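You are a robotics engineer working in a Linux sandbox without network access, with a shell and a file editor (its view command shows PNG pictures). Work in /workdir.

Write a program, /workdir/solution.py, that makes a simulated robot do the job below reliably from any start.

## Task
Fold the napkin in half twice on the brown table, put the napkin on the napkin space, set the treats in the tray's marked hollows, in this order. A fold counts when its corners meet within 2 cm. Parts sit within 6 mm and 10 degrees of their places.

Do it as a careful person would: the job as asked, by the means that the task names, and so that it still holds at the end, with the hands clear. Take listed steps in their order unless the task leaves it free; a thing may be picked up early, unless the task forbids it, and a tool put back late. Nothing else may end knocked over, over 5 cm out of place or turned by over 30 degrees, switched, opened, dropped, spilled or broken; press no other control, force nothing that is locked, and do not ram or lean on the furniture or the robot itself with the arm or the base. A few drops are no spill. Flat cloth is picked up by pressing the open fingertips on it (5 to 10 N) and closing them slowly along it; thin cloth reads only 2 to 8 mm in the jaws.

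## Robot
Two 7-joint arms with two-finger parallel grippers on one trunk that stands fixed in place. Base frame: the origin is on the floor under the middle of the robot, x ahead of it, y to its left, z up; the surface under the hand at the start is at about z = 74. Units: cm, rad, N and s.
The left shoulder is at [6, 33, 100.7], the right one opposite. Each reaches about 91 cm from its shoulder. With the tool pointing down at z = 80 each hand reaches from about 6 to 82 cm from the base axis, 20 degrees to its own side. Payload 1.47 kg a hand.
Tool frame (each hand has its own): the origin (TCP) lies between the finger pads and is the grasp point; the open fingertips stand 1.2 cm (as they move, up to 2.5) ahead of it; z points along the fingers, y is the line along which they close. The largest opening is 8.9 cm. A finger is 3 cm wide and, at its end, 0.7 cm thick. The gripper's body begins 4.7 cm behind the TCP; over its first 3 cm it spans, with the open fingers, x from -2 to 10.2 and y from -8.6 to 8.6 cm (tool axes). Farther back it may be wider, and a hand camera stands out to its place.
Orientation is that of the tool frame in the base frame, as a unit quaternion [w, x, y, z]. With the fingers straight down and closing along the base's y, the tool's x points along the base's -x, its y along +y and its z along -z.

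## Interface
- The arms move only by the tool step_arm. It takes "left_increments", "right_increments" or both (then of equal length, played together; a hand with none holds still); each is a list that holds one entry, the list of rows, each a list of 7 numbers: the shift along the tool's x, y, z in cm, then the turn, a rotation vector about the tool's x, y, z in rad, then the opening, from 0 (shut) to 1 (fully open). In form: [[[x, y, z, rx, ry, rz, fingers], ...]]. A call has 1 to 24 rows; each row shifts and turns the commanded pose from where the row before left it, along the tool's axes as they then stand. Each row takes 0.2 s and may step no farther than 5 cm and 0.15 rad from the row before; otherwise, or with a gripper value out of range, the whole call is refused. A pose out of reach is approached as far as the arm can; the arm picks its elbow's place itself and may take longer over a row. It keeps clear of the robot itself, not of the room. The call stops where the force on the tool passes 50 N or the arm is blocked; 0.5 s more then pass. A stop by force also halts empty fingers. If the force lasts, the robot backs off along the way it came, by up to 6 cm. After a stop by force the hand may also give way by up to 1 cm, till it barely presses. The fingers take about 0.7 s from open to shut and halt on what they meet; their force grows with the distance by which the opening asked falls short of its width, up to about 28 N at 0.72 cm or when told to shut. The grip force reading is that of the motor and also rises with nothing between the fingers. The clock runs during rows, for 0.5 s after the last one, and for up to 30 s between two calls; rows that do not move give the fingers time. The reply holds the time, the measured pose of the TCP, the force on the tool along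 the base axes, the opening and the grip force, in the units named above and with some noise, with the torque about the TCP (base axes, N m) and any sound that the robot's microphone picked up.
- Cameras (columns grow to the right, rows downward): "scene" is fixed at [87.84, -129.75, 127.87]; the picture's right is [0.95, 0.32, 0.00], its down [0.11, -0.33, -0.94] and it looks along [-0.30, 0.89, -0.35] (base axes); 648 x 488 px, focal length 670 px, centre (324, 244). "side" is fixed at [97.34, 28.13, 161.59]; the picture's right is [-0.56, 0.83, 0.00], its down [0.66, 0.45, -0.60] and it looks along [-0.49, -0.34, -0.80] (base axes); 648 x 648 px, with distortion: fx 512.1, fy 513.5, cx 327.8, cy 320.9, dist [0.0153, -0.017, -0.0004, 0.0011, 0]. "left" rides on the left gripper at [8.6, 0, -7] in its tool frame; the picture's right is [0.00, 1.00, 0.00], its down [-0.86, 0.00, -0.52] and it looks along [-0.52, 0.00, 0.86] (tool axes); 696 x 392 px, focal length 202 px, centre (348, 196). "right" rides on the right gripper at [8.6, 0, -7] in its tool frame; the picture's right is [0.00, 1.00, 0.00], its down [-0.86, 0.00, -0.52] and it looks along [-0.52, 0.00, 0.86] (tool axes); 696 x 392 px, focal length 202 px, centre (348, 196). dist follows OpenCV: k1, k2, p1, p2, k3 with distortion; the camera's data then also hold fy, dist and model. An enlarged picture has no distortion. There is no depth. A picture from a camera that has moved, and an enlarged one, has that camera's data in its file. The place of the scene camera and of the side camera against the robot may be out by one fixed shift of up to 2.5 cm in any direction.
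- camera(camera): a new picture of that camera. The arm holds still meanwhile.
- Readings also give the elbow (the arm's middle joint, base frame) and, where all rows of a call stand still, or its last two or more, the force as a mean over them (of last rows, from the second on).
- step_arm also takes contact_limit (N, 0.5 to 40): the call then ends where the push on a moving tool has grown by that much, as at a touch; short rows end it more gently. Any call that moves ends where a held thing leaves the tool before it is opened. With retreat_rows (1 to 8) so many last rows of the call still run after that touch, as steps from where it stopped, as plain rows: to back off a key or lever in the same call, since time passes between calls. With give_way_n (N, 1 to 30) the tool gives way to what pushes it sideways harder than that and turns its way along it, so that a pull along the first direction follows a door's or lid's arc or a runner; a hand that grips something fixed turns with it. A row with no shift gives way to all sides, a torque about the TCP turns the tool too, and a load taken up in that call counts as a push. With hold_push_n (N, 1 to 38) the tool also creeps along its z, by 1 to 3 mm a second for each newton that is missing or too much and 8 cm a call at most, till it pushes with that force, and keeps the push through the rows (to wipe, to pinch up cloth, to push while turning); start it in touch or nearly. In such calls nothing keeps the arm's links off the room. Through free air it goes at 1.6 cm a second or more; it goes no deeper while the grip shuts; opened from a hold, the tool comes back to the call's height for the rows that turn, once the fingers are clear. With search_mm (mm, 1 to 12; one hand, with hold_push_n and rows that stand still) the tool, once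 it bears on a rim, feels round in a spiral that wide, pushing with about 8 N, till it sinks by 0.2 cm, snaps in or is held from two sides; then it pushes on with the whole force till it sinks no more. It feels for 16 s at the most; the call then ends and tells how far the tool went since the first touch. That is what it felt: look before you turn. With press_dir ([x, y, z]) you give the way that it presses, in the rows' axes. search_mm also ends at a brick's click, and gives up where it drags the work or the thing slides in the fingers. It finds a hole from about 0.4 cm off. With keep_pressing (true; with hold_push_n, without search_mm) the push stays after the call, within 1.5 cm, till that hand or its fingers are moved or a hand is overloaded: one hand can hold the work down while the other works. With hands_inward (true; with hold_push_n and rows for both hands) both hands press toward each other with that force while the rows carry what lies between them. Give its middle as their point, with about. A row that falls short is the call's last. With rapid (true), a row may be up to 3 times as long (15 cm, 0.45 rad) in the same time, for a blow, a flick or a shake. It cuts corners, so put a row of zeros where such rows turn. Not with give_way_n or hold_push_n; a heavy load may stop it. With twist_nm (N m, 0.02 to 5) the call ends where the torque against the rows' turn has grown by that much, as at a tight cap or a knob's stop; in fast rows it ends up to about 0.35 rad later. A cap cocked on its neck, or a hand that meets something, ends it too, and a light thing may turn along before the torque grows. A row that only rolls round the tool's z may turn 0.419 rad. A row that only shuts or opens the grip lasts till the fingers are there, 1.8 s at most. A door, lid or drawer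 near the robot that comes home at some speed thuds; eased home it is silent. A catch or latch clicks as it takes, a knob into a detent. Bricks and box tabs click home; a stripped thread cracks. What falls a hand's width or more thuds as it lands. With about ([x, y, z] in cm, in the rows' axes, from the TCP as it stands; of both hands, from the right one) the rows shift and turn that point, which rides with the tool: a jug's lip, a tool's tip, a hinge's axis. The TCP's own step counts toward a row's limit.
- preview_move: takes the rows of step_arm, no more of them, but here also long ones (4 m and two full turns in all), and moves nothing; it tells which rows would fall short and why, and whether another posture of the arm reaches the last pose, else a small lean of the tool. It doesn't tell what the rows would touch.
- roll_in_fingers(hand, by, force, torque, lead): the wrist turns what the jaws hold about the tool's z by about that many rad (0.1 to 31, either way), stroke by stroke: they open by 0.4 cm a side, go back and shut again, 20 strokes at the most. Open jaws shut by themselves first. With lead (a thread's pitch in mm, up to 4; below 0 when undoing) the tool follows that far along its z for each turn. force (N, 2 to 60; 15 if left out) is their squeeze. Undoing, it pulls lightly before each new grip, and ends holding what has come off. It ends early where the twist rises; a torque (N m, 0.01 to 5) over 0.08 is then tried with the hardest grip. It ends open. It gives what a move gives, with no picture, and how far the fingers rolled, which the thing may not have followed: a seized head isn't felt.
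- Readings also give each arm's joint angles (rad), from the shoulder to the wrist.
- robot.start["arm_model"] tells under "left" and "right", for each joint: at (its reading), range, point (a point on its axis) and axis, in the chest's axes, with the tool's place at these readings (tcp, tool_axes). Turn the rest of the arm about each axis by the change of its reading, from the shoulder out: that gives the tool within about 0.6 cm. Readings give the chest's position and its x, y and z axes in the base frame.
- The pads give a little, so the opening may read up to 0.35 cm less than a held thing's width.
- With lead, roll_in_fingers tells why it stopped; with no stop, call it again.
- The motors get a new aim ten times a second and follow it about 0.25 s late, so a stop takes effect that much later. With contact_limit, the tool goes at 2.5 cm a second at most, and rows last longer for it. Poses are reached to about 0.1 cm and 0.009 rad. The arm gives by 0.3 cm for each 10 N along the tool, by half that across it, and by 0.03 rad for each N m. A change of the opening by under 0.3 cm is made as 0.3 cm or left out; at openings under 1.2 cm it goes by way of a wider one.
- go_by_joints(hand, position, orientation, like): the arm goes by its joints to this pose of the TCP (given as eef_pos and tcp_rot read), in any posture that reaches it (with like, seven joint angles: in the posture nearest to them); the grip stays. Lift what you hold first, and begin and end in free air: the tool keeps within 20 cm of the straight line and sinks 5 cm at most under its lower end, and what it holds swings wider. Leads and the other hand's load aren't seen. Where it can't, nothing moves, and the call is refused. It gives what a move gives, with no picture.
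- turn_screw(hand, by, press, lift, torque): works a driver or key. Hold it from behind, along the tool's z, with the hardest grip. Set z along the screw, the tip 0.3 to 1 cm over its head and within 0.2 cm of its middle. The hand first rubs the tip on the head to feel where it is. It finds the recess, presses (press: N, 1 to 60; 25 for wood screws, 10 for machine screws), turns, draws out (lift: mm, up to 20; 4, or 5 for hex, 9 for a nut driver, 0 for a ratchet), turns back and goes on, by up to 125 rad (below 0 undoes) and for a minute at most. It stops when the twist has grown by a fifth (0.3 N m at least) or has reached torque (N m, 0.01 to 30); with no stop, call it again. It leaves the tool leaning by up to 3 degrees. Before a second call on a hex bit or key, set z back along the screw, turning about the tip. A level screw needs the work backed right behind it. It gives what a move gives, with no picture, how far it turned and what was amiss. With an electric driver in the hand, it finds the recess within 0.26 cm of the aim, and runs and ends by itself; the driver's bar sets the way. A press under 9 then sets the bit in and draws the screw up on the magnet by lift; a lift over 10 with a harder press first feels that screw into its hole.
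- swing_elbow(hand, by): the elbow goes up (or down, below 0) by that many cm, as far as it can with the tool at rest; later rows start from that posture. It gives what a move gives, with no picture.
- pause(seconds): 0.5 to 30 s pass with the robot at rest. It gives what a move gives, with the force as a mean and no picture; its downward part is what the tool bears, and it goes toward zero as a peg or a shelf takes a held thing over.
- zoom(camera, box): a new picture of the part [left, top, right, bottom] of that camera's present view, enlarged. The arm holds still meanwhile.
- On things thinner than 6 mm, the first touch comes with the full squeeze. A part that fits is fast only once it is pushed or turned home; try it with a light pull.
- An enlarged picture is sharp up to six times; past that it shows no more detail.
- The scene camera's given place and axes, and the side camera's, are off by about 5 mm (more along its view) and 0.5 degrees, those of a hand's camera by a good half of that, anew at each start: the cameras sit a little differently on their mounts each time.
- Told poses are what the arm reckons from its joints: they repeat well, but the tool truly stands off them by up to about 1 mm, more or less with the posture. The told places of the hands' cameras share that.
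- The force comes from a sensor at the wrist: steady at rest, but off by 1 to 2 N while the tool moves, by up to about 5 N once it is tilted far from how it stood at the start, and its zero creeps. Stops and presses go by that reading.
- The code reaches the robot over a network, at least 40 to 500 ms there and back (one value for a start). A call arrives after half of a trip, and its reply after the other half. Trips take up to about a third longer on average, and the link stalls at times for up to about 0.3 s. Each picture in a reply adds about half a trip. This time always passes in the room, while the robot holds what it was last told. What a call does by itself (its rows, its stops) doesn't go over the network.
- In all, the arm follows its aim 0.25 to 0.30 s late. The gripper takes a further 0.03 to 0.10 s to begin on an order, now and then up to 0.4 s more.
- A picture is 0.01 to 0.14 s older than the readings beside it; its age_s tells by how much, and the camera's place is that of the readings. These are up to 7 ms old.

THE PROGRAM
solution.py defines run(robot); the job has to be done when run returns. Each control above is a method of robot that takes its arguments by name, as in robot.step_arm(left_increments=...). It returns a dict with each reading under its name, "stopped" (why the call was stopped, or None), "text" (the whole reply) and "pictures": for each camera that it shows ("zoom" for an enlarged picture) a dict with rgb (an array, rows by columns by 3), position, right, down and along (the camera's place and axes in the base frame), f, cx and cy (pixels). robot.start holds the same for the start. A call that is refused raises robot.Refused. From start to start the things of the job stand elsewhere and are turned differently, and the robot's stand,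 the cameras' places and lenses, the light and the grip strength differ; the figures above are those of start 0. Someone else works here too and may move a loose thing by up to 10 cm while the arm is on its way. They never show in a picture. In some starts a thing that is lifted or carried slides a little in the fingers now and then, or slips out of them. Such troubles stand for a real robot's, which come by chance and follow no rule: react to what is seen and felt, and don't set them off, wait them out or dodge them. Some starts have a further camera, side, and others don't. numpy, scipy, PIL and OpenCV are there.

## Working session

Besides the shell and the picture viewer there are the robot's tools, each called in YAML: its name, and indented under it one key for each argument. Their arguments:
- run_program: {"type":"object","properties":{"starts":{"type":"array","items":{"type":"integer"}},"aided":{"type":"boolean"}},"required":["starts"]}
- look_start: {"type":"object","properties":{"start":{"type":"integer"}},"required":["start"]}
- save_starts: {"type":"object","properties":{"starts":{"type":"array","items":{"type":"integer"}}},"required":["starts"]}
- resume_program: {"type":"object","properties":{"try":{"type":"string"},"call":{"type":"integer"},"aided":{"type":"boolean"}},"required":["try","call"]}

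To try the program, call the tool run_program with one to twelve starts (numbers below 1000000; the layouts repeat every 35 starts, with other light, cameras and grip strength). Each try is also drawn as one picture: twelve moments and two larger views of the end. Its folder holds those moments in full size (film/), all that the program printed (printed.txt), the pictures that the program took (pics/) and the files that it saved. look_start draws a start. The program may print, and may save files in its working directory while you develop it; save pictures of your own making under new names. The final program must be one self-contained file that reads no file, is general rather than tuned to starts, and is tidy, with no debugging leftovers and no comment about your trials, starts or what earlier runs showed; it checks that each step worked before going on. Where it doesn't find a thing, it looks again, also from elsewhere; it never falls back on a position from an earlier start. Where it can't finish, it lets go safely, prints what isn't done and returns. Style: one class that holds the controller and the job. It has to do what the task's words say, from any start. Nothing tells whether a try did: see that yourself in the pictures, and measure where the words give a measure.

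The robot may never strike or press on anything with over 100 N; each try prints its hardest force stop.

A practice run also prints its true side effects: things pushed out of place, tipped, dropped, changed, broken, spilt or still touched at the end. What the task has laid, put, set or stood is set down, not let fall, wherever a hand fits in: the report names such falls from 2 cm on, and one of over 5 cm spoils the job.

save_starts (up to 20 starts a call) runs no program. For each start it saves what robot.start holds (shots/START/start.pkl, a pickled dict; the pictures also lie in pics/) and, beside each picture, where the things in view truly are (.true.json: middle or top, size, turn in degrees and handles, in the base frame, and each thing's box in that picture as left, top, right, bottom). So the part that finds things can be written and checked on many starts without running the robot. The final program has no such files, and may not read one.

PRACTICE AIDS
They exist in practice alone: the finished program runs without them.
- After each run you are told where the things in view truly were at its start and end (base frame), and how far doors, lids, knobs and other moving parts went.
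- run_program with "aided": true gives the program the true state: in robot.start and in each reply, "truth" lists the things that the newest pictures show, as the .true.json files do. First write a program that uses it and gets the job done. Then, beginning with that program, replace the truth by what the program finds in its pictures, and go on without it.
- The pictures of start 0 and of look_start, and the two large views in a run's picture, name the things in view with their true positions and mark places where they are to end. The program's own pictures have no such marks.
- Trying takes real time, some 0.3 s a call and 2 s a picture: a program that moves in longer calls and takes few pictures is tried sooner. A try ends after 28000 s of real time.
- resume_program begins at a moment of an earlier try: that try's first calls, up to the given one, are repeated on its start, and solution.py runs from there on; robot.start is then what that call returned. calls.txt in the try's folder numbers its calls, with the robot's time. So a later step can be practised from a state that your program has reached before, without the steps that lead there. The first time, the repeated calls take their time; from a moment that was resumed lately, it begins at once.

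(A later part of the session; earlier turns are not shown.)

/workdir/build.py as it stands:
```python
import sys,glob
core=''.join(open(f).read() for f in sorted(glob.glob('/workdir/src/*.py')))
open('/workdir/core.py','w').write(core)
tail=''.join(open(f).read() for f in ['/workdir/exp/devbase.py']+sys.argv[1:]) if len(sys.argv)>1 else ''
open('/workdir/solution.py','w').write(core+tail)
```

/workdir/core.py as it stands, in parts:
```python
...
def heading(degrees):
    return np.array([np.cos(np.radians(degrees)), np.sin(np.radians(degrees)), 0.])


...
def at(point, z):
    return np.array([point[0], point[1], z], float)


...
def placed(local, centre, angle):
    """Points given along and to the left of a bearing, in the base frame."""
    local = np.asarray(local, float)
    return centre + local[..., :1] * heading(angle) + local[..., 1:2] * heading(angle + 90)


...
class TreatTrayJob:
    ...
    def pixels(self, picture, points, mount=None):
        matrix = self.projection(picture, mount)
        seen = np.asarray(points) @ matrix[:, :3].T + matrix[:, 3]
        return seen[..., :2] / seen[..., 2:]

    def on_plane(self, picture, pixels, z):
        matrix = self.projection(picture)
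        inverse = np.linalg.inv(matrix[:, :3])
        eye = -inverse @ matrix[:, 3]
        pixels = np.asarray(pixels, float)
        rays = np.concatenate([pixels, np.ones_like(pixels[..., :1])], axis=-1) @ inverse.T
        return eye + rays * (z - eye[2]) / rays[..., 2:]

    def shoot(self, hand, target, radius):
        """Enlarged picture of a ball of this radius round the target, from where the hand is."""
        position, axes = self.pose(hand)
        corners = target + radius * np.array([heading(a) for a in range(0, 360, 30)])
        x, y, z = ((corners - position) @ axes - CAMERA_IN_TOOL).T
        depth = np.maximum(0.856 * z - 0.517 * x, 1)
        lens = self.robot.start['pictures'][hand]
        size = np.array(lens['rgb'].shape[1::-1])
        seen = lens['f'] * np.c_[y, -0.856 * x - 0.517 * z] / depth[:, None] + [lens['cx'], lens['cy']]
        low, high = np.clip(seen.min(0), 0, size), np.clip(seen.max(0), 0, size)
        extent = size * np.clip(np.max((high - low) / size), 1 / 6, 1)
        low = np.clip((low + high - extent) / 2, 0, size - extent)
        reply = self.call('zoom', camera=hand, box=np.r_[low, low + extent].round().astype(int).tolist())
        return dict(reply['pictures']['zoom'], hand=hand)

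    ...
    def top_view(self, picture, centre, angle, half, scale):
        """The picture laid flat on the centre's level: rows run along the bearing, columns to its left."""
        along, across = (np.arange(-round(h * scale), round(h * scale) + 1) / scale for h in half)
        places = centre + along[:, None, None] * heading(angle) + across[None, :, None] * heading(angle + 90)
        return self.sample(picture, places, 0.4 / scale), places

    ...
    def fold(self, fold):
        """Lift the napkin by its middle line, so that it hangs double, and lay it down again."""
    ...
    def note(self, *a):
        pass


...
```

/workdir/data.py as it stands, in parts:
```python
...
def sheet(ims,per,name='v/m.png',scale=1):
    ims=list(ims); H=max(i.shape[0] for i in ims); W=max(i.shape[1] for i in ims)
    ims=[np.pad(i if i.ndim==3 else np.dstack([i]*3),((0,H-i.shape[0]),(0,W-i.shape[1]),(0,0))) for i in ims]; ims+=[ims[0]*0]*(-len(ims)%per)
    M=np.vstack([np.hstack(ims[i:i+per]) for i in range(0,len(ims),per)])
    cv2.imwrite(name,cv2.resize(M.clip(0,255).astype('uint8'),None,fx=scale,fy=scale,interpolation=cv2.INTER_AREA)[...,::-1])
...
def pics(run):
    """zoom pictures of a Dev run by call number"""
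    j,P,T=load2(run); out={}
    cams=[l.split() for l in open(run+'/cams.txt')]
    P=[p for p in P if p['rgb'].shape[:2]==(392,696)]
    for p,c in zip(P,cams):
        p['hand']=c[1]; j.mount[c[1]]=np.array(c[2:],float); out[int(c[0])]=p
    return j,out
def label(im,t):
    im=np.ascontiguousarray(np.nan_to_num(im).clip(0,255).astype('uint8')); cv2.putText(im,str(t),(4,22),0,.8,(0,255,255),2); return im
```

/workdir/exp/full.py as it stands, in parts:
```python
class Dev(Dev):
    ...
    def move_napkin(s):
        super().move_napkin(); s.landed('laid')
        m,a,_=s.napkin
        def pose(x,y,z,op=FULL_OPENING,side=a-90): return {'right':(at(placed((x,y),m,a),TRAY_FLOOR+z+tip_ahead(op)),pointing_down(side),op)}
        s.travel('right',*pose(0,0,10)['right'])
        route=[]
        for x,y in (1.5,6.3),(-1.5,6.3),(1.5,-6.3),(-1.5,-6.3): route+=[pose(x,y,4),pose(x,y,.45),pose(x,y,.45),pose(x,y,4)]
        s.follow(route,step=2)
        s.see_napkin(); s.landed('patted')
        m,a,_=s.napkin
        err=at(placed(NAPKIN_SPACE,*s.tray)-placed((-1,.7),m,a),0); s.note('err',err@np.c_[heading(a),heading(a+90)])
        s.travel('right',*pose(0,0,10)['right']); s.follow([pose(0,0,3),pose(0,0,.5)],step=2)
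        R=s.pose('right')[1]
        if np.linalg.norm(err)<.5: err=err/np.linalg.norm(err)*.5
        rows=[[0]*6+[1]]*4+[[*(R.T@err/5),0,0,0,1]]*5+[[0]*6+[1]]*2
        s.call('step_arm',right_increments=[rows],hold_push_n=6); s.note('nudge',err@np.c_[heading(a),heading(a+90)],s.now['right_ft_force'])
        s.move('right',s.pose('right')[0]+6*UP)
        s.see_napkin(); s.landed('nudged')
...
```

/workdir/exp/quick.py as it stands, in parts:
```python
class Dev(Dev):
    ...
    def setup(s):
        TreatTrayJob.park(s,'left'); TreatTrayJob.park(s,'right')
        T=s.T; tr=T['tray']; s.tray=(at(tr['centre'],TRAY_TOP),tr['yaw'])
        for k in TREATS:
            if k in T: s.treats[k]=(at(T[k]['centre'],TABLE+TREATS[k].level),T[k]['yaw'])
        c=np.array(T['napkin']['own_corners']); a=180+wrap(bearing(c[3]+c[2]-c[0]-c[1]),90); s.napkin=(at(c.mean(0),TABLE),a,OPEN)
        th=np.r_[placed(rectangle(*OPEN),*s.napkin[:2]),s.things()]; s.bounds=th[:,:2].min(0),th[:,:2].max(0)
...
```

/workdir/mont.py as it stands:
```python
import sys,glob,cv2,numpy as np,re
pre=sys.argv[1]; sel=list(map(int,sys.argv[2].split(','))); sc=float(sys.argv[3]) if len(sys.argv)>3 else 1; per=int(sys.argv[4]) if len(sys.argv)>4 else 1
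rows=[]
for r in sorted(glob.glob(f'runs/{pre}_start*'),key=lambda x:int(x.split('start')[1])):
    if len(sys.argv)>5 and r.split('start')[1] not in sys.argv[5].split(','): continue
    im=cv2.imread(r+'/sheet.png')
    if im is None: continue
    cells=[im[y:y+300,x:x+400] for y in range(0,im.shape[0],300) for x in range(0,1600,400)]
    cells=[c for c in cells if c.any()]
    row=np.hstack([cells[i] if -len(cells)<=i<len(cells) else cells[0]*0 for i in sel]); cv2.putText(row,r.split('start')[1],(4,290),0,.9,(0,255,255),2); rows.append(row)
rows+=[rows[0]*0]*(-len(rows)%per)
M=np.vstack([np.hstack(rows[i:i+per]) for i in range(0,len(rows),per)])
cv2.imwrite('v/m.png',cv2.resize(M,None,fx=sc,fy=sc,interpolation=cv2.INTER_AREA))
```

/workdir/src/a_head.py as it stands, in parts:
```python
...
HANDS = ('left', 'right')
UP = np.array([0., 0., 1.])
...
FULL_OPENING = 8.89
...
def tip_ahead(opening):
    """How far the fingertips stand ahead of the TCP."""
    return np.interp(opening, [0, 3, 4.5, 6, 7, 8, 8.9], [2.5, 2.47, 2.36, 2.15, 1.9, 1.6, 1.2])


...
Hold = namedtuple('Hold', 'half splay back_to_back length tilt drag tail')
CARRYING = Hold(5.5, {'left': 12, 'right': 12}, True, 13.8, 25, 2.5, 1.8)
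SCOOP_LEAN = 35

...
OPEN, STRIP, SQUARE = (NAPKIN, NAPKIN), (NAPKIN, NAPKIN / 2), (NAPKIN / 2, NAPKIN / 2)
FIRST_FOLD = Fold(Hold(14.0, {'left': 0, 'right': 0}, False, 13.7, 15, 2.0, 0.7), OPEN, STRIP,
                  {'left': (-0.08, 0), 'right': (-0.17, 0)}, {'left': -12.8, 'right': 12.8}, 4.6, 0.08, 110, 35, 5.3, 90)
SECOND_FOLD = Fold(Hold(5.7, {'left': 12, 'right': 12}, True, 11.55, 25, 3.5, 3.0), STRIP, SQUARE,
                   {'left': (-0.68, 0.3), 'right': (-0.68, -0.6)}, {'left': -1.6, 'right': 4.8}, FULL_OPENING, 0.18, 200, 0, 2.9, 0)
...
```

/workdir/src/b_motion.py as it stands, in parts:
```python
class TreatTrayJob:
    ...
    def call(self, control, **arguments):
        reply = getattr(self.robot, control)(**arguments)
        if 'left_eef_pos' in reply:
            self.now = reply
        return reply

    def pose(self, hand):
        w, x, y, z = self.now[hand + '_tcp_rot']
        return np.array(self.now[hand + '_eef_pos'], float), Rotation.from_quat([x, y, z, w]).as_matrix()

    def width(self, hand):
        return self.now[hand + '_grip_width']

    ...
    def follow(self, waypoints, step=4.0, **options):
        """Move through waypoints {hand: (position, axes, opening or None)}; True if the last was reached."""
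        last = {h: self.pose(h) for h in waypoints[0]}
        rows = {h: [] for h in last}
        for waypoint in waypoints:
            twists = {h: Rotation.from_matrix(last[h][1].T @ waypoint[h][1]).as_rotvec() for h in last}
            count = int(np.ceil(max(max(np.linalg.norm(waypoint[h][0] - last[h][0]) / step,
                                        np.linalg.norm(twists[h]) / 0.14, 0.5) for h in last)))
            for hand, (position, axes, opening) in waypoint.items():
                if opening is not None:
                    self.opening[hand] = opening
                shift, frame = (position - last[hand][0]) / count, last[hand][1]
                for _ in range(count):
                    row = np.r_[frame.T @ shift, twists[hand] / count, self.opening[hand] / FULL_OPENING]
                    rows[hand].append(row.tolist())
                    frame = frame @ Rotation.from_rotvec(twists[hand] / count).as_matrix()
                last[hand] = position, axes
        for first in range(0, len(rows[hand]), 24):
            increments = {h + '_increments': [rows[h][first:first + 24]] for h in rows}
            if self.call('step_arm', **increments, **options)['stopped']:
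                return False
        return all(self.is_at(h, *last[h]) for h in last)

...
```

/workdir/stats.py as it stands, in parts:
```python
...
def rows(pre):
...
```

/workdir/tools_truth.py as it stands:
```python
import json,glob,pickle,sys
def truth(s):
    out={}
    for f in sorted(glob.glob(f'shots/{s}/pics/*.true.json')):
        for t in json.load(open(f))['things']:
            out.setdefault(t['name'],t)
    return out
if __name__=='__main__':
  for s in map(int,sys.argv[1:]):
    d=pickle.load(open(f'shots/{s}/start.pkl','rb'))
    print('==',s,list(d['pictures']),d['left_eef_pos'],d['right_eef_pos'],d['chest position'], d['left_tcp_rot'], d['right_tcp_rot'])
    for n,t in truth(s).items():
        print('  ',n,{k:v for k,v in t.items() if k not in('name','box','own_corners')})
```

```bash
cd /workdir && python - <<'E'
import data,re,numpy as np,cv2,glob
from core import *
ims=[]
for r in sorted(glob.glob('runs/031_start*')):
    j,P=data.pics(r); seen=set()
    for l in open(r+'/log.txt'):
        m=re.match(r'(\d+)\|\d+ CLOTH (square|tray) gap (\S+) along \[(.*?)\] across \[(.*?)\] z \[(.*?)\].* at \[(.*?)\] (\S+)',l)
        if m and m[2] not in seen:
            seen.add(m[2]); n=int(m[1])-1; p=P[n]; mid=np.array(m[7].split(),float); a=float(m[8])
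            v,pl=j.top_view(p,mid,a,(11,11),18); v=data.label(v,r[-2:]+' '+m[3])
            for k,(x,y,z) in enumerate(zip(*[map(float,m[i].split()) for i in (4,5,6)])):
                q=j.on_plane(p,j.pixels(p,at(placed((x,y),mid,a),z)),mid[2]); u=(q-mid)@np.c_[heading(a),heading(a+90)]
                c=(int((u[1]+11)*18),int((u[0]+11)*18)); cv2.circle(v,c,2,[(0,255,255),(255,255,0),(0,0,255),(255,255,255)][k],-1)
            ims.append(v)
data.sheet(ims,4)
E
```

```text
(no output)
```

View /workdir/v/m.png

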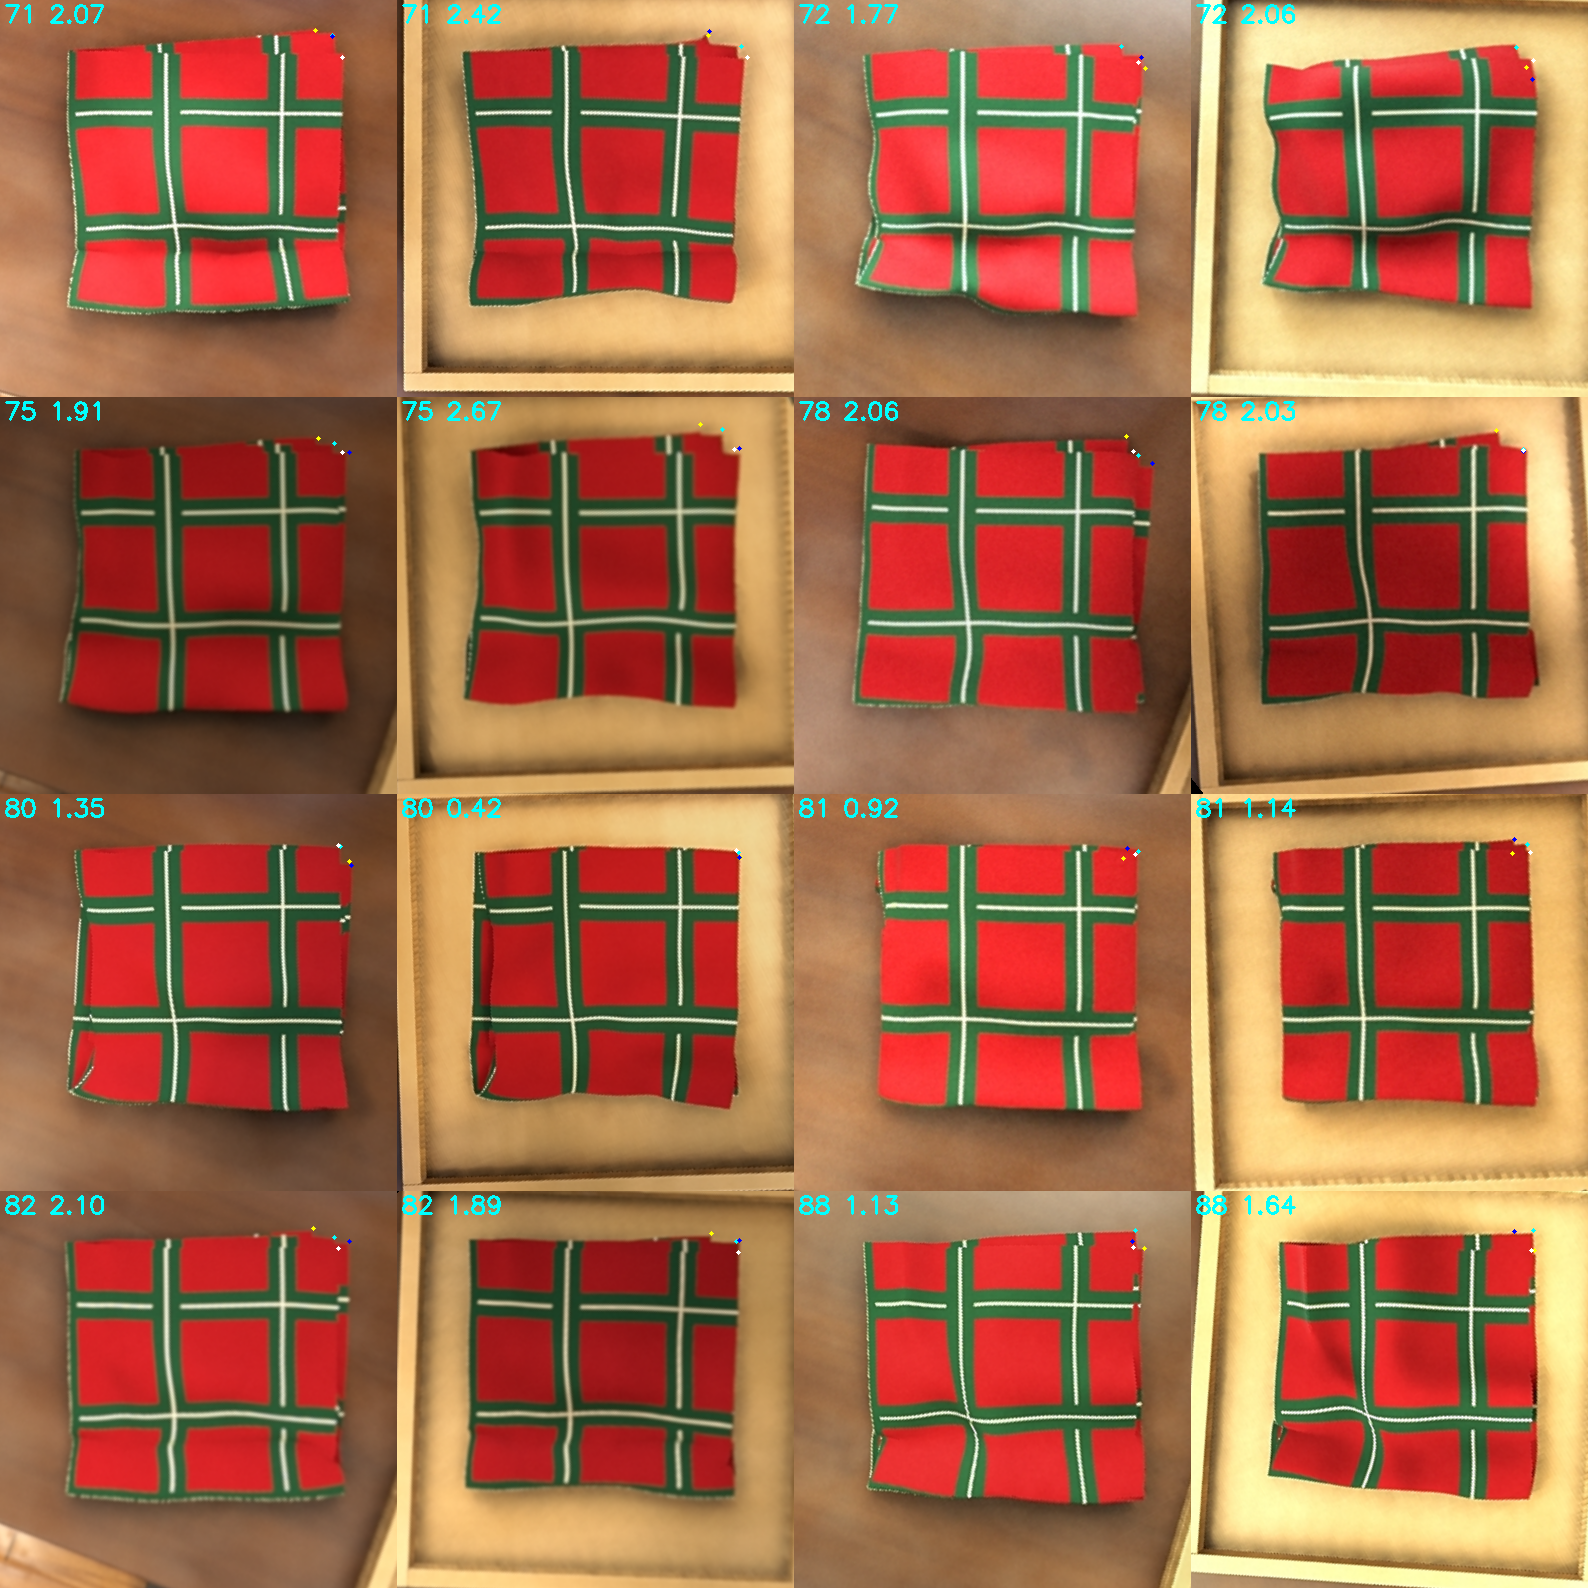

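```bash
cd /workdir && cat > modes.py <<'E'
import sys,numpy as np
from stats import rows
def tr(X):
    X=X-X.mean(-1,keepdims=True); return (X[:,0]+X[:,1])/2**.5,(X[:,1]-X[:,0])/2**.5
M=np.array([[.5,-.5,-.5,.5],[1,0,0,-1],[0,1,-1,0]]).T
def rep(D,tag=''):
    for k in 'square','tray':
        E=[d for d in D if k in d and d[k+'_gap']<3.6]
        if not E: continue
        t,r=tr(np.array([d[k] for d in E])); t,r=t@M,r@M; g=np.array([d[k+'_gap'] for d in D if k in d])
        print(tag,'%-6s n%d'%(k,len(E)),'tang(U-L,0-3,1-2)',t.mean(0),'sd',t.std(0),'rad',r.mean(0),'sd',r.std(0),'gap %.2f'%g.mean(),'|',*['%.1f'%x for x in np.sort(g)[::-1][:6]])
if __name__=='__main__':
    R=[d for p in sys.argv[1:] for d in rows(p)]
    for var in sorted({d.get('var','') for d in R}): rep([d for d in R if d.get('var','')==var],var)
E
python - <<'E'
from modes import *
D=[d for d in rows('034') if d['var'].startswith('-0.9')]+rows('035')+rows('037')
rep(D)
t,r=tr(np.array([d['square'] for d in D])); S=np.array([d['strip'] for d in D]); S=np.stack([S[:,:,0]-S[:,:,3],S[:,:,1]-S[:,:,2]],-1)
F=np.c_[S.reshape(len(D),-1)]; Y=np.c_[t@M,r@M]
print('strip (al03 al12 ac03 ac12) mean',F.mean(0),'sd',F.std(0)); print(np.corrcoef(F.T,Y.T)[:4,4:]); print(np.corrcoef(Y.T))
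for d,y in zip(D,Y): print(d['s'],y,d['square_gap'])
for name,E in ('two',rows('037')),('one',rows('030')+rows('031')+[d for d in rows('034') if d['var'].endswith(' 0')]):
    E=[d for d in E if 'tray' in d and d['square_gap']<3]; a=np.hstack([x@M for x in tr(np.array([d['square'] for d in E]))]); b=np.hstack([x@M for x in tr(np.array([d['tray'] for d in E]))])
    print(name,len(E),'change',(b-a).mean(0),'sd',(b-a).std(0),'slope',np.array([np.polyfit(a[:,i],b[:,i],1)[0] for i in range(6)]))
E
```

```text
 square n30 tang(U-L,0-3,1-2) [-0.14 -0.32 -0.01] sd [ 0.47  0.54  0.53] rad [ 0.04  0.68 -0.11] sd [ 0.39  0.20  0.30] gap 1.20 | 2.1 2.0 1.9 1.9 1.8 1.4
 tray   n17 tang(U-L,0-3,1-2) [-0.09 -0.59  0.21] sd [ 0.94  0.64  0.63] rad [ 0.06  0.72 -0.37] sd [ 0.55  0.27  0.32] gap 1.73 | 2.9 2.5 2.1 2.0 1.9 1.8
strip (al03 al12 ac03 ac12) mean [-0.42 -0.41 -0.02  0.16] sd [ 0.17  0.13  0.16  0.15]
[[ 0.22  0.42 -0.12 -0.19 -0.04 -0.07]
 [ 0.23 -0.07  0.12 -0.54  0.24 -0.07]
 [ 0.29  0.33 -0.17  0.07  0.10  0.27]
 [ 0.11  0.04  0.18 -0.12 -0.01  0.25]]
[[ 1.00 -0.03 -0.09  0.13  0.35  0.41]
 [-0.03  1.00 -0.01 -0.10 -0.20 -0.00]
 [-0.09 -0.01  1.00 -0.01  0.30  0.49]
 [ 0.13 -0.10 -0.01  1.00 -0.23  0.42]
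 [ 0.35 -0.20  0.30 -0.23  1.00  0.45]
 [ 0.41 -0.00  0.49  0.42  0.45  1.00]]
176 [-0.07 -0.99 -0.00  0.64  0.71 -0.28] 1.2
181 [ 0.18  0.07  0.00 -0.11  0.92 -0.28] 0.9
188 [ 0.04 -0.42 -1.63  1.03  0.28 -0.35] 1.75
249 [-0.46 -0.14  0.49  0.04  0.71  0.07] 0.93
254 [-0.21 -0.64  0.49 -0.07  0.78 -0.35] 1.06
263 [-0.49 -0.49  0.35  0.35  0.49 -0.35] 1.21
280 [-0.07  0.07 -0.35 -0.07  1.06  0.07] 1.03
283 [ 0.00  0.71  0.99  0.14  0.85  0.57] 1.17
285 [-1.17 -0.28  0.07  0.25  0.42 -0.07] 1.42
286 [-0.39 -1.56  0.35 -0.25  0.99 -0.21] 1.89
292 [ 0.39 -0.99  0.07 -0.60  0.85 -0.07] 1.42
293 [-0.11 -0.78 -0.14  0.11  0.64 -0.00] 0.98
316 [-0.32 -0.28  0.49 -0.18  0.71  0.07] 0.95
319 [ 0.71 -0.85  0.14 -0.28  0.71  0.00] 1.3
321 [-0.71 -0.07 -0.35  0.07  0.35 -0.35] 0.95
323 [-0.25  0.07 -0.28 -0.11  0.78 -0.14] 0.81
324 [-0.14 -0.21 -0.78 -0.42  0.64 -0.49] 1.08
333 [ 0.00 -0.07 -0.07 -0.07  0.49 -0.21] 0.52
280 [-0.57  0.28 -0.28  0.07  0.57 -0.14] 0.93
285 [-0.60 -0.35 -0.14 -0.32  0.64 -0.28] 1.2
287 [ 0.78 -0.14  0.57  1.13  0.57  0.57] 2.0
290 [-0.32 -0.21  0.42 -0.25  0.49 -0.42] 0.7
291 [ 0.14 -0.99 -0.28  0.00  0.71  0.00] 1.29
294 [ 0.46  0.64 -0.42 -0.39  0.64 -0.42] 1.12
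315 [ 0.71 -1.20 -0.07  0.57  1.20  0.64] 2.09
320 [ 0.11 -0.07 -0.14  0.11  0.64  0.00] 0.59
321 [-0.18 -0.49 -0.99 -0.18  0.49 -0.57] 1.14
323 [-1.17 -0.57  0.21 -0.11  0.71 -0.35] 1.85
331 [-0.46 -0.49  0.99  0.39  0.64  0.14] 1.3
334 [ 0.11  0.78  0.00 -0.25  0.78 -0.14] 1.08
two 11 change [-0.14 -0.16  0.21 -0.24  0.07 -0.18] sd [ 0.53  0.26  0.32  0.12  0.15  0.17] slope [ 1.50  1.04  1.01  0.86  1.23  0.64]
one 25 change [ 0.56 -0.17  0.23  0.15  0.06 -0.10] sd [ 0.40  0.40  0.52  0.28  0.18  0.23] slope [ 0.96  0.80  1.05  0.88  0.97  0.85]
```

```bash
cd /workdir
cat > exp/pin.py <<'E'
class Dev(Dev):
    force=7; speed=.8; pics=False; partial=None
    def closeup(s,tag):
        if not s.pics: return
        for h in HANDS:
            r=s.call('zoom',camera=h,box=[198,190,498,360]); im=cv2.resize(r['pictures']['zoom']['rgb'][...,::-1],(400,300),interpolation=cv2.INTER_AREA)
            cv2.putText(im,tag+h[0],(4,16),0,.55,(255,255,0),2); s.sheet.append(im)
    def shut(s,hands,to,force):
        for _ in range(4):
            w=max(s.width(h) for h in hands); count=int((w-to)/s.speed)+3
            ops=np.r_[np.full(3,w),np.linspace(w,to,count+1),to,to]
            for i in range(0,len(ops),24):
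                rows={h+'_increments':[[[0]*6+[min(o/FULL_OPENING,1)] for o in ops[i:i+24]]] for h in hands}
                r=s.call('step_arm',hold_push_n=force,**rows)
                if r['stopped']: break
            else: break
        s.opening.update(dict.fromkeys(hands,to))
    def pinch(s,poses,opening):
        if s.napkin[2]==OPEN: return super().pinch(poses,opening)
        sunk = tip_ahead(0) - tip_ahead(opening) - 0.9
        s.follow([{hand: (position + sunk * axes[:, 2] + z * UP, axes, opening) for hand, (position, axes, _) in poses.items()} for z in (5, 0)])
        s.closeup('open')
        if s.partial:
            gap,rise=s.partial
            s.shut(list(poses),gap,s.force); s.closeup('part')
            P={h:s.pose(h) for h in poses}
            s.follow([{h:(p-rise*R[:,2],R,None) for h,(p,R) in P.items()}]+[{h:(p-rise*R[:,2],R,o) for h,(p,R) in P.items()} for o in (gap*.6,gap*.3,0,0,0)],step=1)
        else: s.shut(list(poses),0.,s.force)
        s.note('pinch',[(h,s.width(h),s.now[h+'_ft_force'],s.pose(h)[0]-poses[h][0]) for h in poses]); s.closeup('shut')
    def lead(s,hold,steps):
        super().lead(hold,steps)
        if hold.back_to_back and s.napkin[2]==STRIP: s.closeup('hang' if len(steps)==10 else 'laid')
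E
cat > exp/varC.py <<'E'
@guarded
def run(j):
    k=j.start_no//35%3; j.pics=True; F=SECOND_FOLD
    if k==1: F=F._replace(hold=F.hold._replace(splay={'left':22,'right':0}))
    if k==2: j.partial=(2.2,1.5); F=F._replace(hold=F.hold._replace(length=13))
    j.note('VAR',k); j.setup(); j.fold(FIRST_FOLD); j.fold(F); print(k,*j.gaps)
E
python - <<'E'
# back to the one-hand scoop in the planner
p='src/a_head.py'; s=open(p).read()
s=s.replace("CARRYING = Hold(5.5, {'left': 12, 'right': 12}, True, 13.8, 25, 2.5, 1.8)\nSCOOP_LEAN = 35","CARRYING = Hold(0.0, {'right': 0}, False, 13.8, 25, 2.5, 1.8)\nSCOOP_LEAN = 40")
open(p,'w').write(s)
E
python build.py exp/quick.py exp/pin.py exp/varC.py
```

```text
(no output)
```

run_program:
  starts: [315,319,322,324,350,354,357,359,385,389,392,394]
  aided: true

```text
start 315: the program ran to its end; ended at 79 s after 40 calls; force stops 0; side effects: none; picture: runs/038_start315/film.png
truly, at the start (base frame, cm): napkin middle [50.6, 17.4, 74.2], its own corners [[34.8, 33.2, 74.0], [34.2, 2.1, 74.0], [66.2, 1.1, 74.1], [66.8, 33.1, 74.0]], 100% lying open; brown table top [66.0, -5.0, 74.0], turned -90.0 degrees; napkin space top [47.1, -22.0, 74.8], turned -94.0 degrees; wooden treat tray middle [46.5, -31.1, 74.9], turned -94.0 degrees; small milk bottle middle [65.7, -58.3, 79.2], turned 145.0 degrees; mince pie middle [78.3, -30.0, 75.4], turned -69.0 degrees; small orange middle [68.8, -30.3, 76.2], turned 134.0 degrees; small apple middle [78.0, -13.7, 76.4], turned -91.0 degrees; carrot middle [64.8, -11.9, 75.1], turned 25.0 degrees
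truly, at the end (base frame, cm): napkin middle [45.5, 12.7, 74.4], its own corners [[55.4, 8.7, 74.0], [54.4, 8.1, 74.1], [54.8, 8.5, 74.0], [54.8, 8.7, 74.1]], 23% lying open; brown table top [66.0, -5.0, 74.0], turned -90.0 degrees; napkin space top [47.1, -22.0, 74.8], turned -94.0 degrees; wooden treat tray middle [46.5, -31.1, 74.9], turned -94.0 degrees; small milk bottle middle [65.7, -58.3, 79.2], turned 145.0 degrees; mince pie middle [78.3, -30.0, 75.4], turned -69.0 degrees; small orange middle [68.8, -30.3, 76.2], turned 134.0 degrees; small apple middle [78.0, -13.7, 76.4], turned -91.0 degrees; carrot middle [64.8, -11.9, 75.1], turned 25.0 degrees
0 strip 0.5 square 1.2

start 319: the program ran to its end; ended at 93 s after 39 calls; force stops 0; side effects: none; picture: runs/038_start319/film.png
truly, at the start (base frame, cm): napkin middle [47.6, 19.6, 74.2], its own corners [[37.4, 39.5, 74.0], [27.4, 10.0, 74.0], [57.5, -0.6, 74.1], [67.8, 29.7, 74.0]], 100% lying open; brown table top [61.0, -5.0, 74.0], turned -90.0 degrees; napkin space top [41.6, -18.1, 74.8], turned -90.0 degrees; wooden treat tray middle [41.6, -27.2, 74.9], turned -90.0 degrees; small milk bottle middle [67.2, -25.6, 79.2], turned 177.0 degrees; mince pie middle [73.5, -44.6, 75.4], turned 123.0 degrees; small orange middle [60.3, -48.5, 76.2], turned 57.0 degrees; small apple middle [58.7, -37.7, 76.4], turned -168.0 degrees; carrot middle [69.2, -11.1, 75.1], turned 17.0 degrees
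truly, at the end (base frame, cm): napkin middle [45.4, 12.5, 74.6], its own corners [[54.8, 8.0, 74.1], [54.3, 8.2, 74.1], [54.8, 8.2, 74.0], [54.5, 8.2, 74.4]], 22% lying open; brown table top [61.0, -5.0, 74.0], turned -90.0 degrees; napkin space top [41.6, -18.1, 74.8], turned -90.0 degrees; wooden treat tray middle [41.6, -27.2, 74.9], turned -90.0 degrees; small milk bottle middle [67.2, -25.6, 79.2], turned 177.0 degrees; mince pie middle [73.5, -44.6, 75.4], turned 123.0 degrees; small orange middle [60.3, -48.5, 76.2], turned 57.0 degrees; small apple middle [58.7, -37.7, 76.4], turned -168.0 degrees; carrot middle [69.2, -11.1, 75.1], turned 17.0 degrees
0 strip 0.5 square 0.5

start 322: the program ran to its end; ended at 91 s after 40 calls; force stops 0; side effects: none; picture: runs/038_start322/film.png
truly, at the start (base frame, cm): napkin middle [56.4, 20.9, 74.2], its own corners [[35.8, 29.6, 74.0], [47.0, 0.6, 74.0], [77.0, 11.8, 74.1], [65.4, 41.6, 74.0]], 100% lying open; brown table top [66.0, -5.0, 74.0], turned -90.0 degrees; napkin space top [44.4, -21.4, 74.8], turned -87.0 degrees; wooden treat tray middle [44.8, -30.5, 74.9], turned -87.0 degrees; small milk bottle middle [65.6, -55.0, 79.2], turned 137.0 degrees; mince pie middle [64.4, -28.0, 75.4], turned -146.0 degrees; small orange middle [66.1, -45.3, 76.2], turned 88.0 degrees; small apple middle [81.1, -13.1, 76.4], turned 45.0 degrees; carrot middle [69.7, -16.3, 75.1], turned -17.0 degrees
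truly, at the end (base frame, cm): napkin middle [45.3, 12.5, 74.6], its own corners [[55.0, 8.4, 74.1], [54.6, 8.2, 74.0], [54.6, 8.1, 74.0], [54.2, 8.9, 74.2]], 22% lying open; brown table top [66.0, -5.0, 74.0], turned -90.0 degrees; napkin space top [44.4, -21.4, 74.8], turned -87.0 degrees; wooden treat tray middle [44.8, -30.5, 74.9], turned -87.0 degrees; small milk bottle middle [65.6, -55.0, 79.2], turned 137.0 degrees; mince pie middle [64.4, -28.0, 75.4], turned -146.0 degrees; small orange middle [66.1, -45.3, 76.2], turned 88.0 degrees; small apple middle [81.1, -13.1, 76.4], turned 45.0 degrees; carrot middle [69.7, -16.3, 75.1], turned -17.0 degrees
0 strip 0.6 square 0.9

start 324: the program ran to its end; ended at 79 s after 39 calls; force stops 0; side effects: none; picture: runs/038_start324/film.png
truly, at the start (base frame, cm): napkin middle [44.9, 19.4, 74.2], its own corners [[28.6, 34.8, 74.0], [29.0, 3.7, 74.0], [60.9, 3.6, 74.1], [60.6, 35.6, 74.0]], 100% lying open; brown table top [61.0, -5.0, 74.0], turned -90.0 degrees; napkin space top [40.6, -24.9, 74.8], turned -90.0 degrees; wooden treat tray middle [40.7, -34.0, 74.9], turned -90.0 degrees; small milk bottle middle [58.3, -16.3, 79.2], turned -78.0 degrees; mince pie middle [67.8, -21.0, 75.4], turned -178.0 degrees; small orange middle [61.1, -39.9, 76.2], turned 114.0 degrees; small apple middle [58.9, -31.1, 76.4], turned -89.0 degrees; carrot middle [68.6, -6.7, 75.1], turned 22.0 degrees
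truly, at the end (base frame, cm): napkin middle [45.4, 12.6, 74.5], its own corners [[55.1, 8.8, 74.2], [54.6, 8.3, 74.2], [54.9, 8.1, 74.0], [54.6, 8.7, 74.3]], 23% lying open; brown table top [61.0, -5.0, 74.0], turned -90.0 degrees; napkin space top [40.6, -24.9, 74.8], turned -90.0 degrees; wooden treat tray middle [40.7, -34.0, 74.9], turned -90.0 degrees; small milk bottle middle [58.3, -16.3, 79.2], turned -78.0 degrees; mince pie middle [67.8, -21.0, 75.4], turned -178.0 degrees; small orange middle [61.1, -39.9, 76.2], turned 114.0 degrees; small apple middle [58.9, -31.1, 76.4], turned -89.0 degrees; carrot middle [68.6, -6.7, 75.1], turned 22.0 degrees
0 strip 0.8 square 0.8

start 350: the program ran to its end; ended at 86 s after 40 calls; force stops 0; side effects: none; picture: runs/038_start350/film.png
truly, at the start (base frame, cm): napkin middle [50.6, 17.4, 74.2], its own corners [[34.8, 33.2, 74.0], [34.2, 2.1, 74.0], [66.2, 1.1, 74.1], [66.8, 33.1, 74.0]], 100% lying open; brown table top [66.0, -5.0, 74.0], turned -90.0 degrees; napkin space top [47.1, -22.0, 74.8], turned -94.0 degrees; wooden treat tray middle [46.5, -31.1, 74.9], turned -94.0 degrees; small milk bottle middle [65.7, -58.3, 79.2], turned 145.0 degrees; mince pie middle [78.3, -30.0, 75.4], turned -69.0 degrees; small orange middle [68.8, -30.3, 76.2], turned 134.0 degrees; small apple middle [78.0, -13.7, 76.4], turned -91.0 degrees; carrot middle [64.8, -11.9, 75.1], turned 25.0 degrees
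truly, at the end (base frame, cm): napkin middle [46.0, 12.4, 74.5], its own corners [[55.5, 8.0, 74.1], [55.7, 8.3, 74.0], [55.4, 7.6, 74.0], [55.0, 8.2, 74.1]], 22% lying open; brown table top [66.0, -5.0, 74.0], turned -90.0 degrees; napkin space top [47.1, -22.0, 74.8], turned -94.0 degrees; wooden treat tray middle [46.5, -31.1, 74.9], turned -94.0 degrees; small milk bottle middle [65.7, -58.3, 79.2], turned 145.0 degrees; mince pie middle [78.3, -30.0, 75.4], turned -69.0 degrees; small orange middle [68.8, -30.3, 76.2], turned 134.0 degrees; small apple middle [78.0, -13.7, 76.4], turned -91.0 degrees; carrot middle [64.8, -11.9, 75.1], turned 25.0 degrees
1 strip 0.4 square 0.8

start 354: the program ran to its end; ended at 80 s after 40 calls; force stops 0; side effects: none; picture: runs/038_start354/film.png
truly, at the start (base frame, cm): napkin middle [47.6, 19.6, 74.2], its own corners [[37.4, 39.5, 74.0], [27.4, 10.0, 74.0], [57.5, -0.6, 74.1], [67.8, 29.7, 74.0]], 100% lying open; brown table top [61.0, -5.0, 74.0], turned -90.0 degrees; napkin space top [41.6, -18.1, 74.8], turned -90.0 degrees; wooden treat tray middle [41.6, -27.2, 74.9], turned -90.0 degrees; small milk bottle middle [67.2, -25.6, 79.2], turned 177.0 degrees; mince pie middle [73.5, -44.6, 75.4], turned 123.0 degrees; small orange middle [60.3, -48.5, 76.2], turned 57.0 degrees; small apple middle [58.7, -37.7, 76.4], turned -168.0 degrees; carrot middle [69.2, -11.1, 75.1], turned 17.0 degrees
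truly, at the end (base frame, cm): napkin middle [46.5, 12.0, 74.9], its own corners [[55.5, 6.1, 74.9], [55.0, 6.9, 74.7], [55.3, 6.9, 74.0], [55.1, 7.7, 74.9]], 21% lying open; brown table top [61.0, -5.0, 74.0], turned -90.0 degrees; napkin space top [41.6, -18.1, 74.8], turned -90.0 degrees; wooden treat tray middle [41.6, -27.2, 74.9], turned -90.0 degrees; small milk bottle middle [67.2, -25.6, 79.2], turned 177.0 degrees; mince pie middle [73.5, -44.6, 75.4], turned 123.0 degrees; small orange middle [60.3, -48.5, 76.2], turned 57.0 degrees; small apple middle [58.7, -37.7, 76.4], turned -168.0 degrees; carrot middle [69.2, -11.1, 75.1], turned 17.0 degrees
1 strip 0.4 square 1.6

start 357: the program ran to its end; ended at 83 s after 39 calls; force stops 0; side effects: none; picture: runs/038_start357/film.png
truly, at the start (base frame, cm): napkin middle [56.4, 20.9, 74.2], its own corners [[35.8, 29.6, 74.0], [47.0, 0.6, 74.0], [77.0, 11.8, 74.1], [65.4, 41.6, 74.0]], 100% lying open; brown table top [66.0, -5.0, 74.0], turned -90.0 degrees; napkin space top [44.4, -21.4, 74.8], turned -87.0 degrees; wooden treat tray middle [44.8, -30.5, 74.9], turned -87.0 degrees; small milk bottle middle [65.6, -55.0, 79.2], turned 137.0 degrees; mince pie middle [64.4, -28.0, 75.4], turned -146.0 degrees; small orange middle [66.1, -45.3, 76.2], turned 88.0 degrees; small apple middle [81.1, -13.1, 76.4], turned 45.0 degrees; carrot middle [69.7, -16.3, 75.1], turned -17.0 degrees
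truly, at the end (base frame, cm): napkin middle [45.9, 12.4, 74.3], its own corners [[55.5, 7.9, 74.1], [55.3, 7.9, 74.0], [55.1, 7.8, 74.0], [54.8, 7.7, 74.2]], 23% lying open; brown table top [66.0, -5.0, 74.0], turned -90.0 degrees; napkin space top [44.4, -21.4, 74.8], turned -87.0 degrees; wooden treat tray middle [44.8, -30.5, 74.9], turned -87.0 degrees; small milk bottle middle [65.6, -55.0, 79.2], turned 137.0 degrees; mince pie middle [64.4, -28.0, 75.4], turned -146.0 degrees; small orange middle [66.1, -45.3, 76.2], turned 88.0 degrees; small apple middle [81.1, -13.1, 76.4], turned 45.0 degrees; carrot middle [69.7, -16.3, 75.1], turned -17.0 degrees
1 strip 0.5 square 0.7

start 359: the program ran to its end; ended at 88 s after 39 calls; force stops 0; side effects: none; picture: runs/038_start359/film.png
truly, at the start (base frame, cm): napkin middle [44.9, 19.4, 74.2], its own corners [[28.7, 34.8, 74.0], [29.0, 3.7, 74.0], [60.9, 3.6, 74.1], [60.6, 35.5, 74.0]], 100% lying open; brown table top [61.0, -5.0, 74.0], turned -90.0 degrees; napkin space top [40.6, -24.9, 74.8], turned -90.0 degrees; wooden treat tray middle [40.6, -34.0, 74.9], turned -90.0 degrees; small milk bottle middle [58.3, -16.3, 79.2], turned -78.0 degrees; mince pie middle [67.8, -21.0, 75.4], turned -178.0 degrees; small orange middle [61.1, -39.9, 76.2], turned 114.0 degrees; small apple middle [58.9, -31.1, 76.4], turned -89.0 degrees; carrot middle [68.6, -6.7, 75.1], turned 22.0 degrees
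truly, at the end (base frame, cm): napkin middle [46.1, 12.0, 74.9], its own corners [[55.6, 6.5, 74.0], [55.3, 7.9, 74.0], [54.8, 8.3, 74.0], [55.1, 7.8, 74.1]], 21% lying open; brown table top [61.0, -5.0, 74.0], turned -90.0 degrees; napkin space top [40.6, -24.9, 74.8], turned -90.0 degrees; wooden treat tray middle [40.6, -34.0, 74.9], turned -90.0 degrees; small milk bottle middle [58.3, -16.3, 79.2], turned -78.0 degrees; mince pie middle [67.8, -21.0, 75.4], turned -178.0 degrees; small orange middle [61.1, -39.9, 76.2], turned 114.0 degrees; small apple middle [58.9, -31.1, 76.4], turned -89.0 degrees; carrot middle [68.6, -6.7, 75.1], turned 22.0 degrees
1 strip 0.4 square 2.0

start 385: the program ran to its end; ended at 137 s after 76 calls; force stops 0; side effects: none; picture: runs/038_start385/film.png
truly, at the start (base frame, cm): napkin middle [50.6, 17.4, 74.2], its own corners [[34.8, 33.2, 74.0], [34.2, 2.1, 74.0], [66.2, 1.1, 74.1], [66.8, 33.1, 74.0]], 100% lying open; brown table top [66.0, -5.0, 74.0], turned -90.0 degrees; napkin space top [47.1, -22.0, 74.8], turned -94.0 degrees; wooden treat tray middle [46.5, -31.1, 74.9], turned -94.0 degrees; small milk bottle middle [65.7, -58.3, 79.2], turned 145.0 degrees; mince pie middle [78.3, -30.0, 75.4], turned -69.0 degrees; small orange middle [68.8, -30.3, 76.2], turned 134.0 degrees; small apple middle [78.0, -13.7, 76.4], turned -91.0 degrees; carrot middle [64.8, -11.9, 75.1], turned 25.0 degrees
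truly, at the end (base frame, cm): napkin middle [43.2, 11.7, 75.0], its own corners [[50.5, 6.2, 74.1], [50.3, 7.4, 74.1], [49.8, 6.9, 74.0], [50.4, 6.4, 74.2]], 16% lying open; brown table top [66.0, -5.0, 74.0], turned -90.0 degrees; napkin space top [47.1, -22.0, 74.8], turned -94.0 degrees; wooden treat tray middle [46.5, -31.1, 74.9], turned -94.0 degrees; small milk bottle middle [65.7, -58.3, 79.2], turned 145.0 degrees; mince pie middle [78.3, -30.0, 75.4], turned -69.0 degrees; small orange middle [68.8, -30.3, 76.2], turned 134.0 degrees; small apple middle [78.0, -13.7, 76.4], turned -91.0 degrees; carrot middle [64.8, -11.9, 75.1], turned 25.0 degrees
2 strip 0.7 square 1.2

start 389: the program ran to its end; ended at 182 s after 95 calls; force stops 0; side effects: none; picture: runs/038_start389/film.png
truly, at the start (base frame, cm): napkin middle [47.6, 19.6, 74.2], its own corners [[37.4, 39.5, 74.0], [27.4, 10.0, 74.0], [57.5, -0.6, 74.1], [67.8, 29.7, 74.0]], 100% lying open; brown table top [61.0, -5.0, 74.0], turned -90.0 degrees; napkin space top [41.6, -18.1, 74.8], turned -90.0 degrees; wooden treat tray middle [41.6, -27.2, 74.9], turned -90.0 degrees; small milk bottle middle [67.2, -25.6, 79.2], turned 177.0 degrees; mince pie middle [73.5, -44.6, 75.4], turned 123.0 degrees; small orange middle [60.3, -48.5, 76.2], turned 57.0 degrees; small apple middle [58.7, -37.7, 76.4], turned -168.0 degrees; carrot middle [69.2, -11.1, 75.1], turned 17.0 degrees
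truly, at the end (base frame, cm): napkin middle [43.0, 11.3, 74.6], its own corners [[49.1, 5.6, 74.0], [47.8, 5.9, 74.0], [46.7, 5.4, 74.0], [48.6, 5.7, 74.8]], 15% lying open; brown table top [61.0, -5.0, 74.0], turned -90.0 degrees; napkin space top [41.6, -18.1, 74.8], turned -90.0 degrees; wooden treat tray middle [41.6, -27.2, 74.9], turned -90.0 degrees; small milk bottle middle [67.2, -25.6, 79.2], turned 177.0 degrees; mince pie middle [73.5, -44.6, 75.4], turned 123.0 degrees; small orange middle [60.3, -48.5, 76.2], turned 57.0 degrees; small apple middle [58.7, -37.7, 76.4], turned -168.0 degrees; carrot middle [69.2, -11.1, 75.1], turned 17.0 degrees
2 strip 0.4 strip 1.1 square 2.4

start 392: the program ran to its end; ended at 158 s after 77 calls; force stops 0; side effects: none; picture: runs/038_start392/film.png
truly, at the start (base frame, cm): napkin middle [56.4, 20.9, 74.2], its own corners [[35.8, 29.6, 74.0], [47.0, 0.6, 74.0], [77.0, 11.8, 74.1], [65.4, 41.6, 74.0]], 100% lying open; brown table top [66.0, -5.0, 74.0], turned -90.0 degrees; napkin space top [44.4, -21.4, 74.8], turned -87.0 degrees; wooden treat tray middle [44.8, -30.5, 74.9], turned -87.0 degrees; small milk bottle middle [65.6, -55.0, 79.2], turned 137.0 degrees; mince pie middle [64.4, -28.0, 75.4], turned -146.0 degrees; small orange middle [66.1, -45.3, 76.2], turned 88.0 degrees; small apple middle [81.1, -13.1, 76.4], turned 45.0 degrees; carrot middle [69.7, -16.3, 75.1], turned -17.0 degrees
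truly, at the end (base frame, cm): napkin middle [42.3, 11.4, 74.6], its own corners [[49.5, 5.9, 75.4], [49.3, 5.9, 74.4], [49.8, 6.0, 74.0], [49.0, 6.5, 76.4]], 17% lying open; brown table top [66.0, -5.0, 74.0], turned -90.0 degrees; napkin space top [44.4, -21.4, 74.8], turned -87.0 degrees; wooden treat tray middle [44.8, -30.5, 74.9], turned -87.0 degrees; small milk bottle middle [65.6, -55.0, 79.2], turned 137.0 degrees; mince pie middle [64.4, -28.0, 75.4], turned -146.0 degrees; small orange middle [66.1, -45.3, 76.2], turned 88.0 degrees; small apple middle [81.1, -13.1, 76.4], turned 45.0 degrees; carrot middle [69.7, -16.3, 75.1], turned -17.0 degrees
2 strip 0.7 square 2.6

start 394: the program ran to its end; ended at 173 s after 111 calls; force stops 0; side effects: none; picture: runs/038_start394/film.png
truly, at the start (base frame, cm): napkin middle [44.9, 19.4, 74.2], its own corners [[28.7, 34.8, 74.0], [29.0, 3.7, 74.0], [60.9, 3.6, 74.1], [60.6, 35.5, 74.0]], 100% lying open; brown table top [61.0, -5.0, 74.0], turned -90.0 degrees; napkin space top [40.6, -24.9, 74.8], turned -90.0 degrees; wooden treat tray middle [40.6, -34.0, 74.9], turned -90.0 degrees; small milk bottle middle [58.3, -16.3, 79.2], turned -78.0 degrees; mince pie middle [67.8, -21.0, 75.4], turned -178.0 degrees; small orange middle [61.1, -39.9, 76.2], turned 114.0 degrees; small apple middle [58.9, -31.1, 76.4], turned -89.0 degrees; carrot middle [68.6, -6.7, 75.1], turned 22.0 degrees
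truly, at the end (base frame, cm): napkin middle [41.6, 11.0, 74.8], its own corners [[45.4, 4.8, 75.0], [45.9, 5.6, 74.1], [42.7, 3.8, 74.0], [45.2, 5.2, 74.9]], 14% lying open; brown table top [61.0, -5.0, 74.0], turned -90.0 degrees; napkin space top [40.6, -24.9, 74.8], turned -90.0 degrees; wooden treat tray middle [40.6, -34.0, 74.9], turned -90.0 degrees; small milk bottle middle [58.3, -16.3, 79.2], turned -78.0 degrees; mince pie middle [67.8, -21.0, 75.4], turned -178.0 degrees; small orange middle [61.1, -39.9, 76.2], turned 114.0 degrees; small apple middle [58.9, -31.1, 76.4], turned -89.0 degrees; carrot middle [68.6, -6.7, 75.1], turned 22.0 degrees
2 strip 0.6 strip 1.2 square 3.7
```

```bash
cd /workdir; python modes.py 038; grep -h 'pinch ((left 0.[0-9]* \[' runs/038_start{315,319,350,354,385}/log.txt | cut -c1-200 | head; grep -h pinch runs/038_start{315,319,350,354,385}/log.txt | cut -c1-170; python mont.py 038 3,4,5,6,9,10 0.8 1 315,324,350,359
```

```text
0 square n4 tang(U-L,0-3,1-2) [-0.36 -0.11  0.12] sd [ 0.25  0.18  0.25] rad [ 0.01  0.53 -0.27] sd [ 0.21  0.23  0.18] gap 0.85 | 1.2 0.9 0.8 0.5
1 square n4 tang(U-L,0-3,1-2) [ 0.17  0.41 -0.14] sd [ 0.32  0.68  0.39] rad [ 0.13  0.80  0.11] sd [ 0.38  0.27  0.34] gap 1.28 | 2.0 1.6 0.8 0.7
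2 square n3 tang(U-L,0-3,1-2) [-0.06  0.12 -0.42] sd [ 0.52  0.20  0.51] rad [ 0.58  0.49  0.19] sd [ 0.73  0.26  0.49] gap 2.47 | 3.7 2.6 2.4 1.2
10|26 pinch ((left 0.16) (right 0.16))
25|60 pinch ((left 0.23 (-1.40 -0.60 6.80) [ 0.18 -0.13  0.03]) (right 0.21 (-0.70 0.10 7.10) [0.16 0.22 0.07]))
10|31 pinch ((left 0.15) (right 0.15))
25|71 pinch ((left 0.24 (0.00 0.10 6.80) [ 0.25 -0.05  0.06]) (right 0.24 (0.10 -0.30 6.20) [0.04 0.33 0.02]))
10|30 pinch ((left 0.15) (right 0.15))
26|68 pinch ((left 0.21 (0.70 -0.10 6.80) [ 0.32 -0.15  0.06]) (right 0.21 (-0.90 -0.60 7.00) [0.08 0.1  0.13]))
10|27 pinch ((left 0.14) (right 0.14))
25|62 pinch ((left 0.22 (-1.70 -0.30 8.50) [ 0.07 -0.18 -0.04]) (right 0.22 (-2.10 -0.80 7.60) [0.12 0.22 0.11]))
10|31 pinch ((left 0.16) (right 0.16))
28|67 pinch ((left 2.00 (0.20 0.40 -0.10) [-0.17  0.22  1.24]) (right 2.28 (0.90 0.30 0.10) [ 0.14 -0.25  1.09]))
45|88 pinch ((left 2.32 (0.30 0.00 0.30) [-0.04  0.26  1.2 ]) (right 2.05 (0.10 0.00 0.40) [ 0.12 -0.25  1.07]))
62|116 pinch ((left 0.28 (0.50 0.00 -0.20) [-0.07  0.28  1.19]) (right 0.37 (0.30 0.40 0.40) [ 0.13 -0.32  1.1 ]))
```

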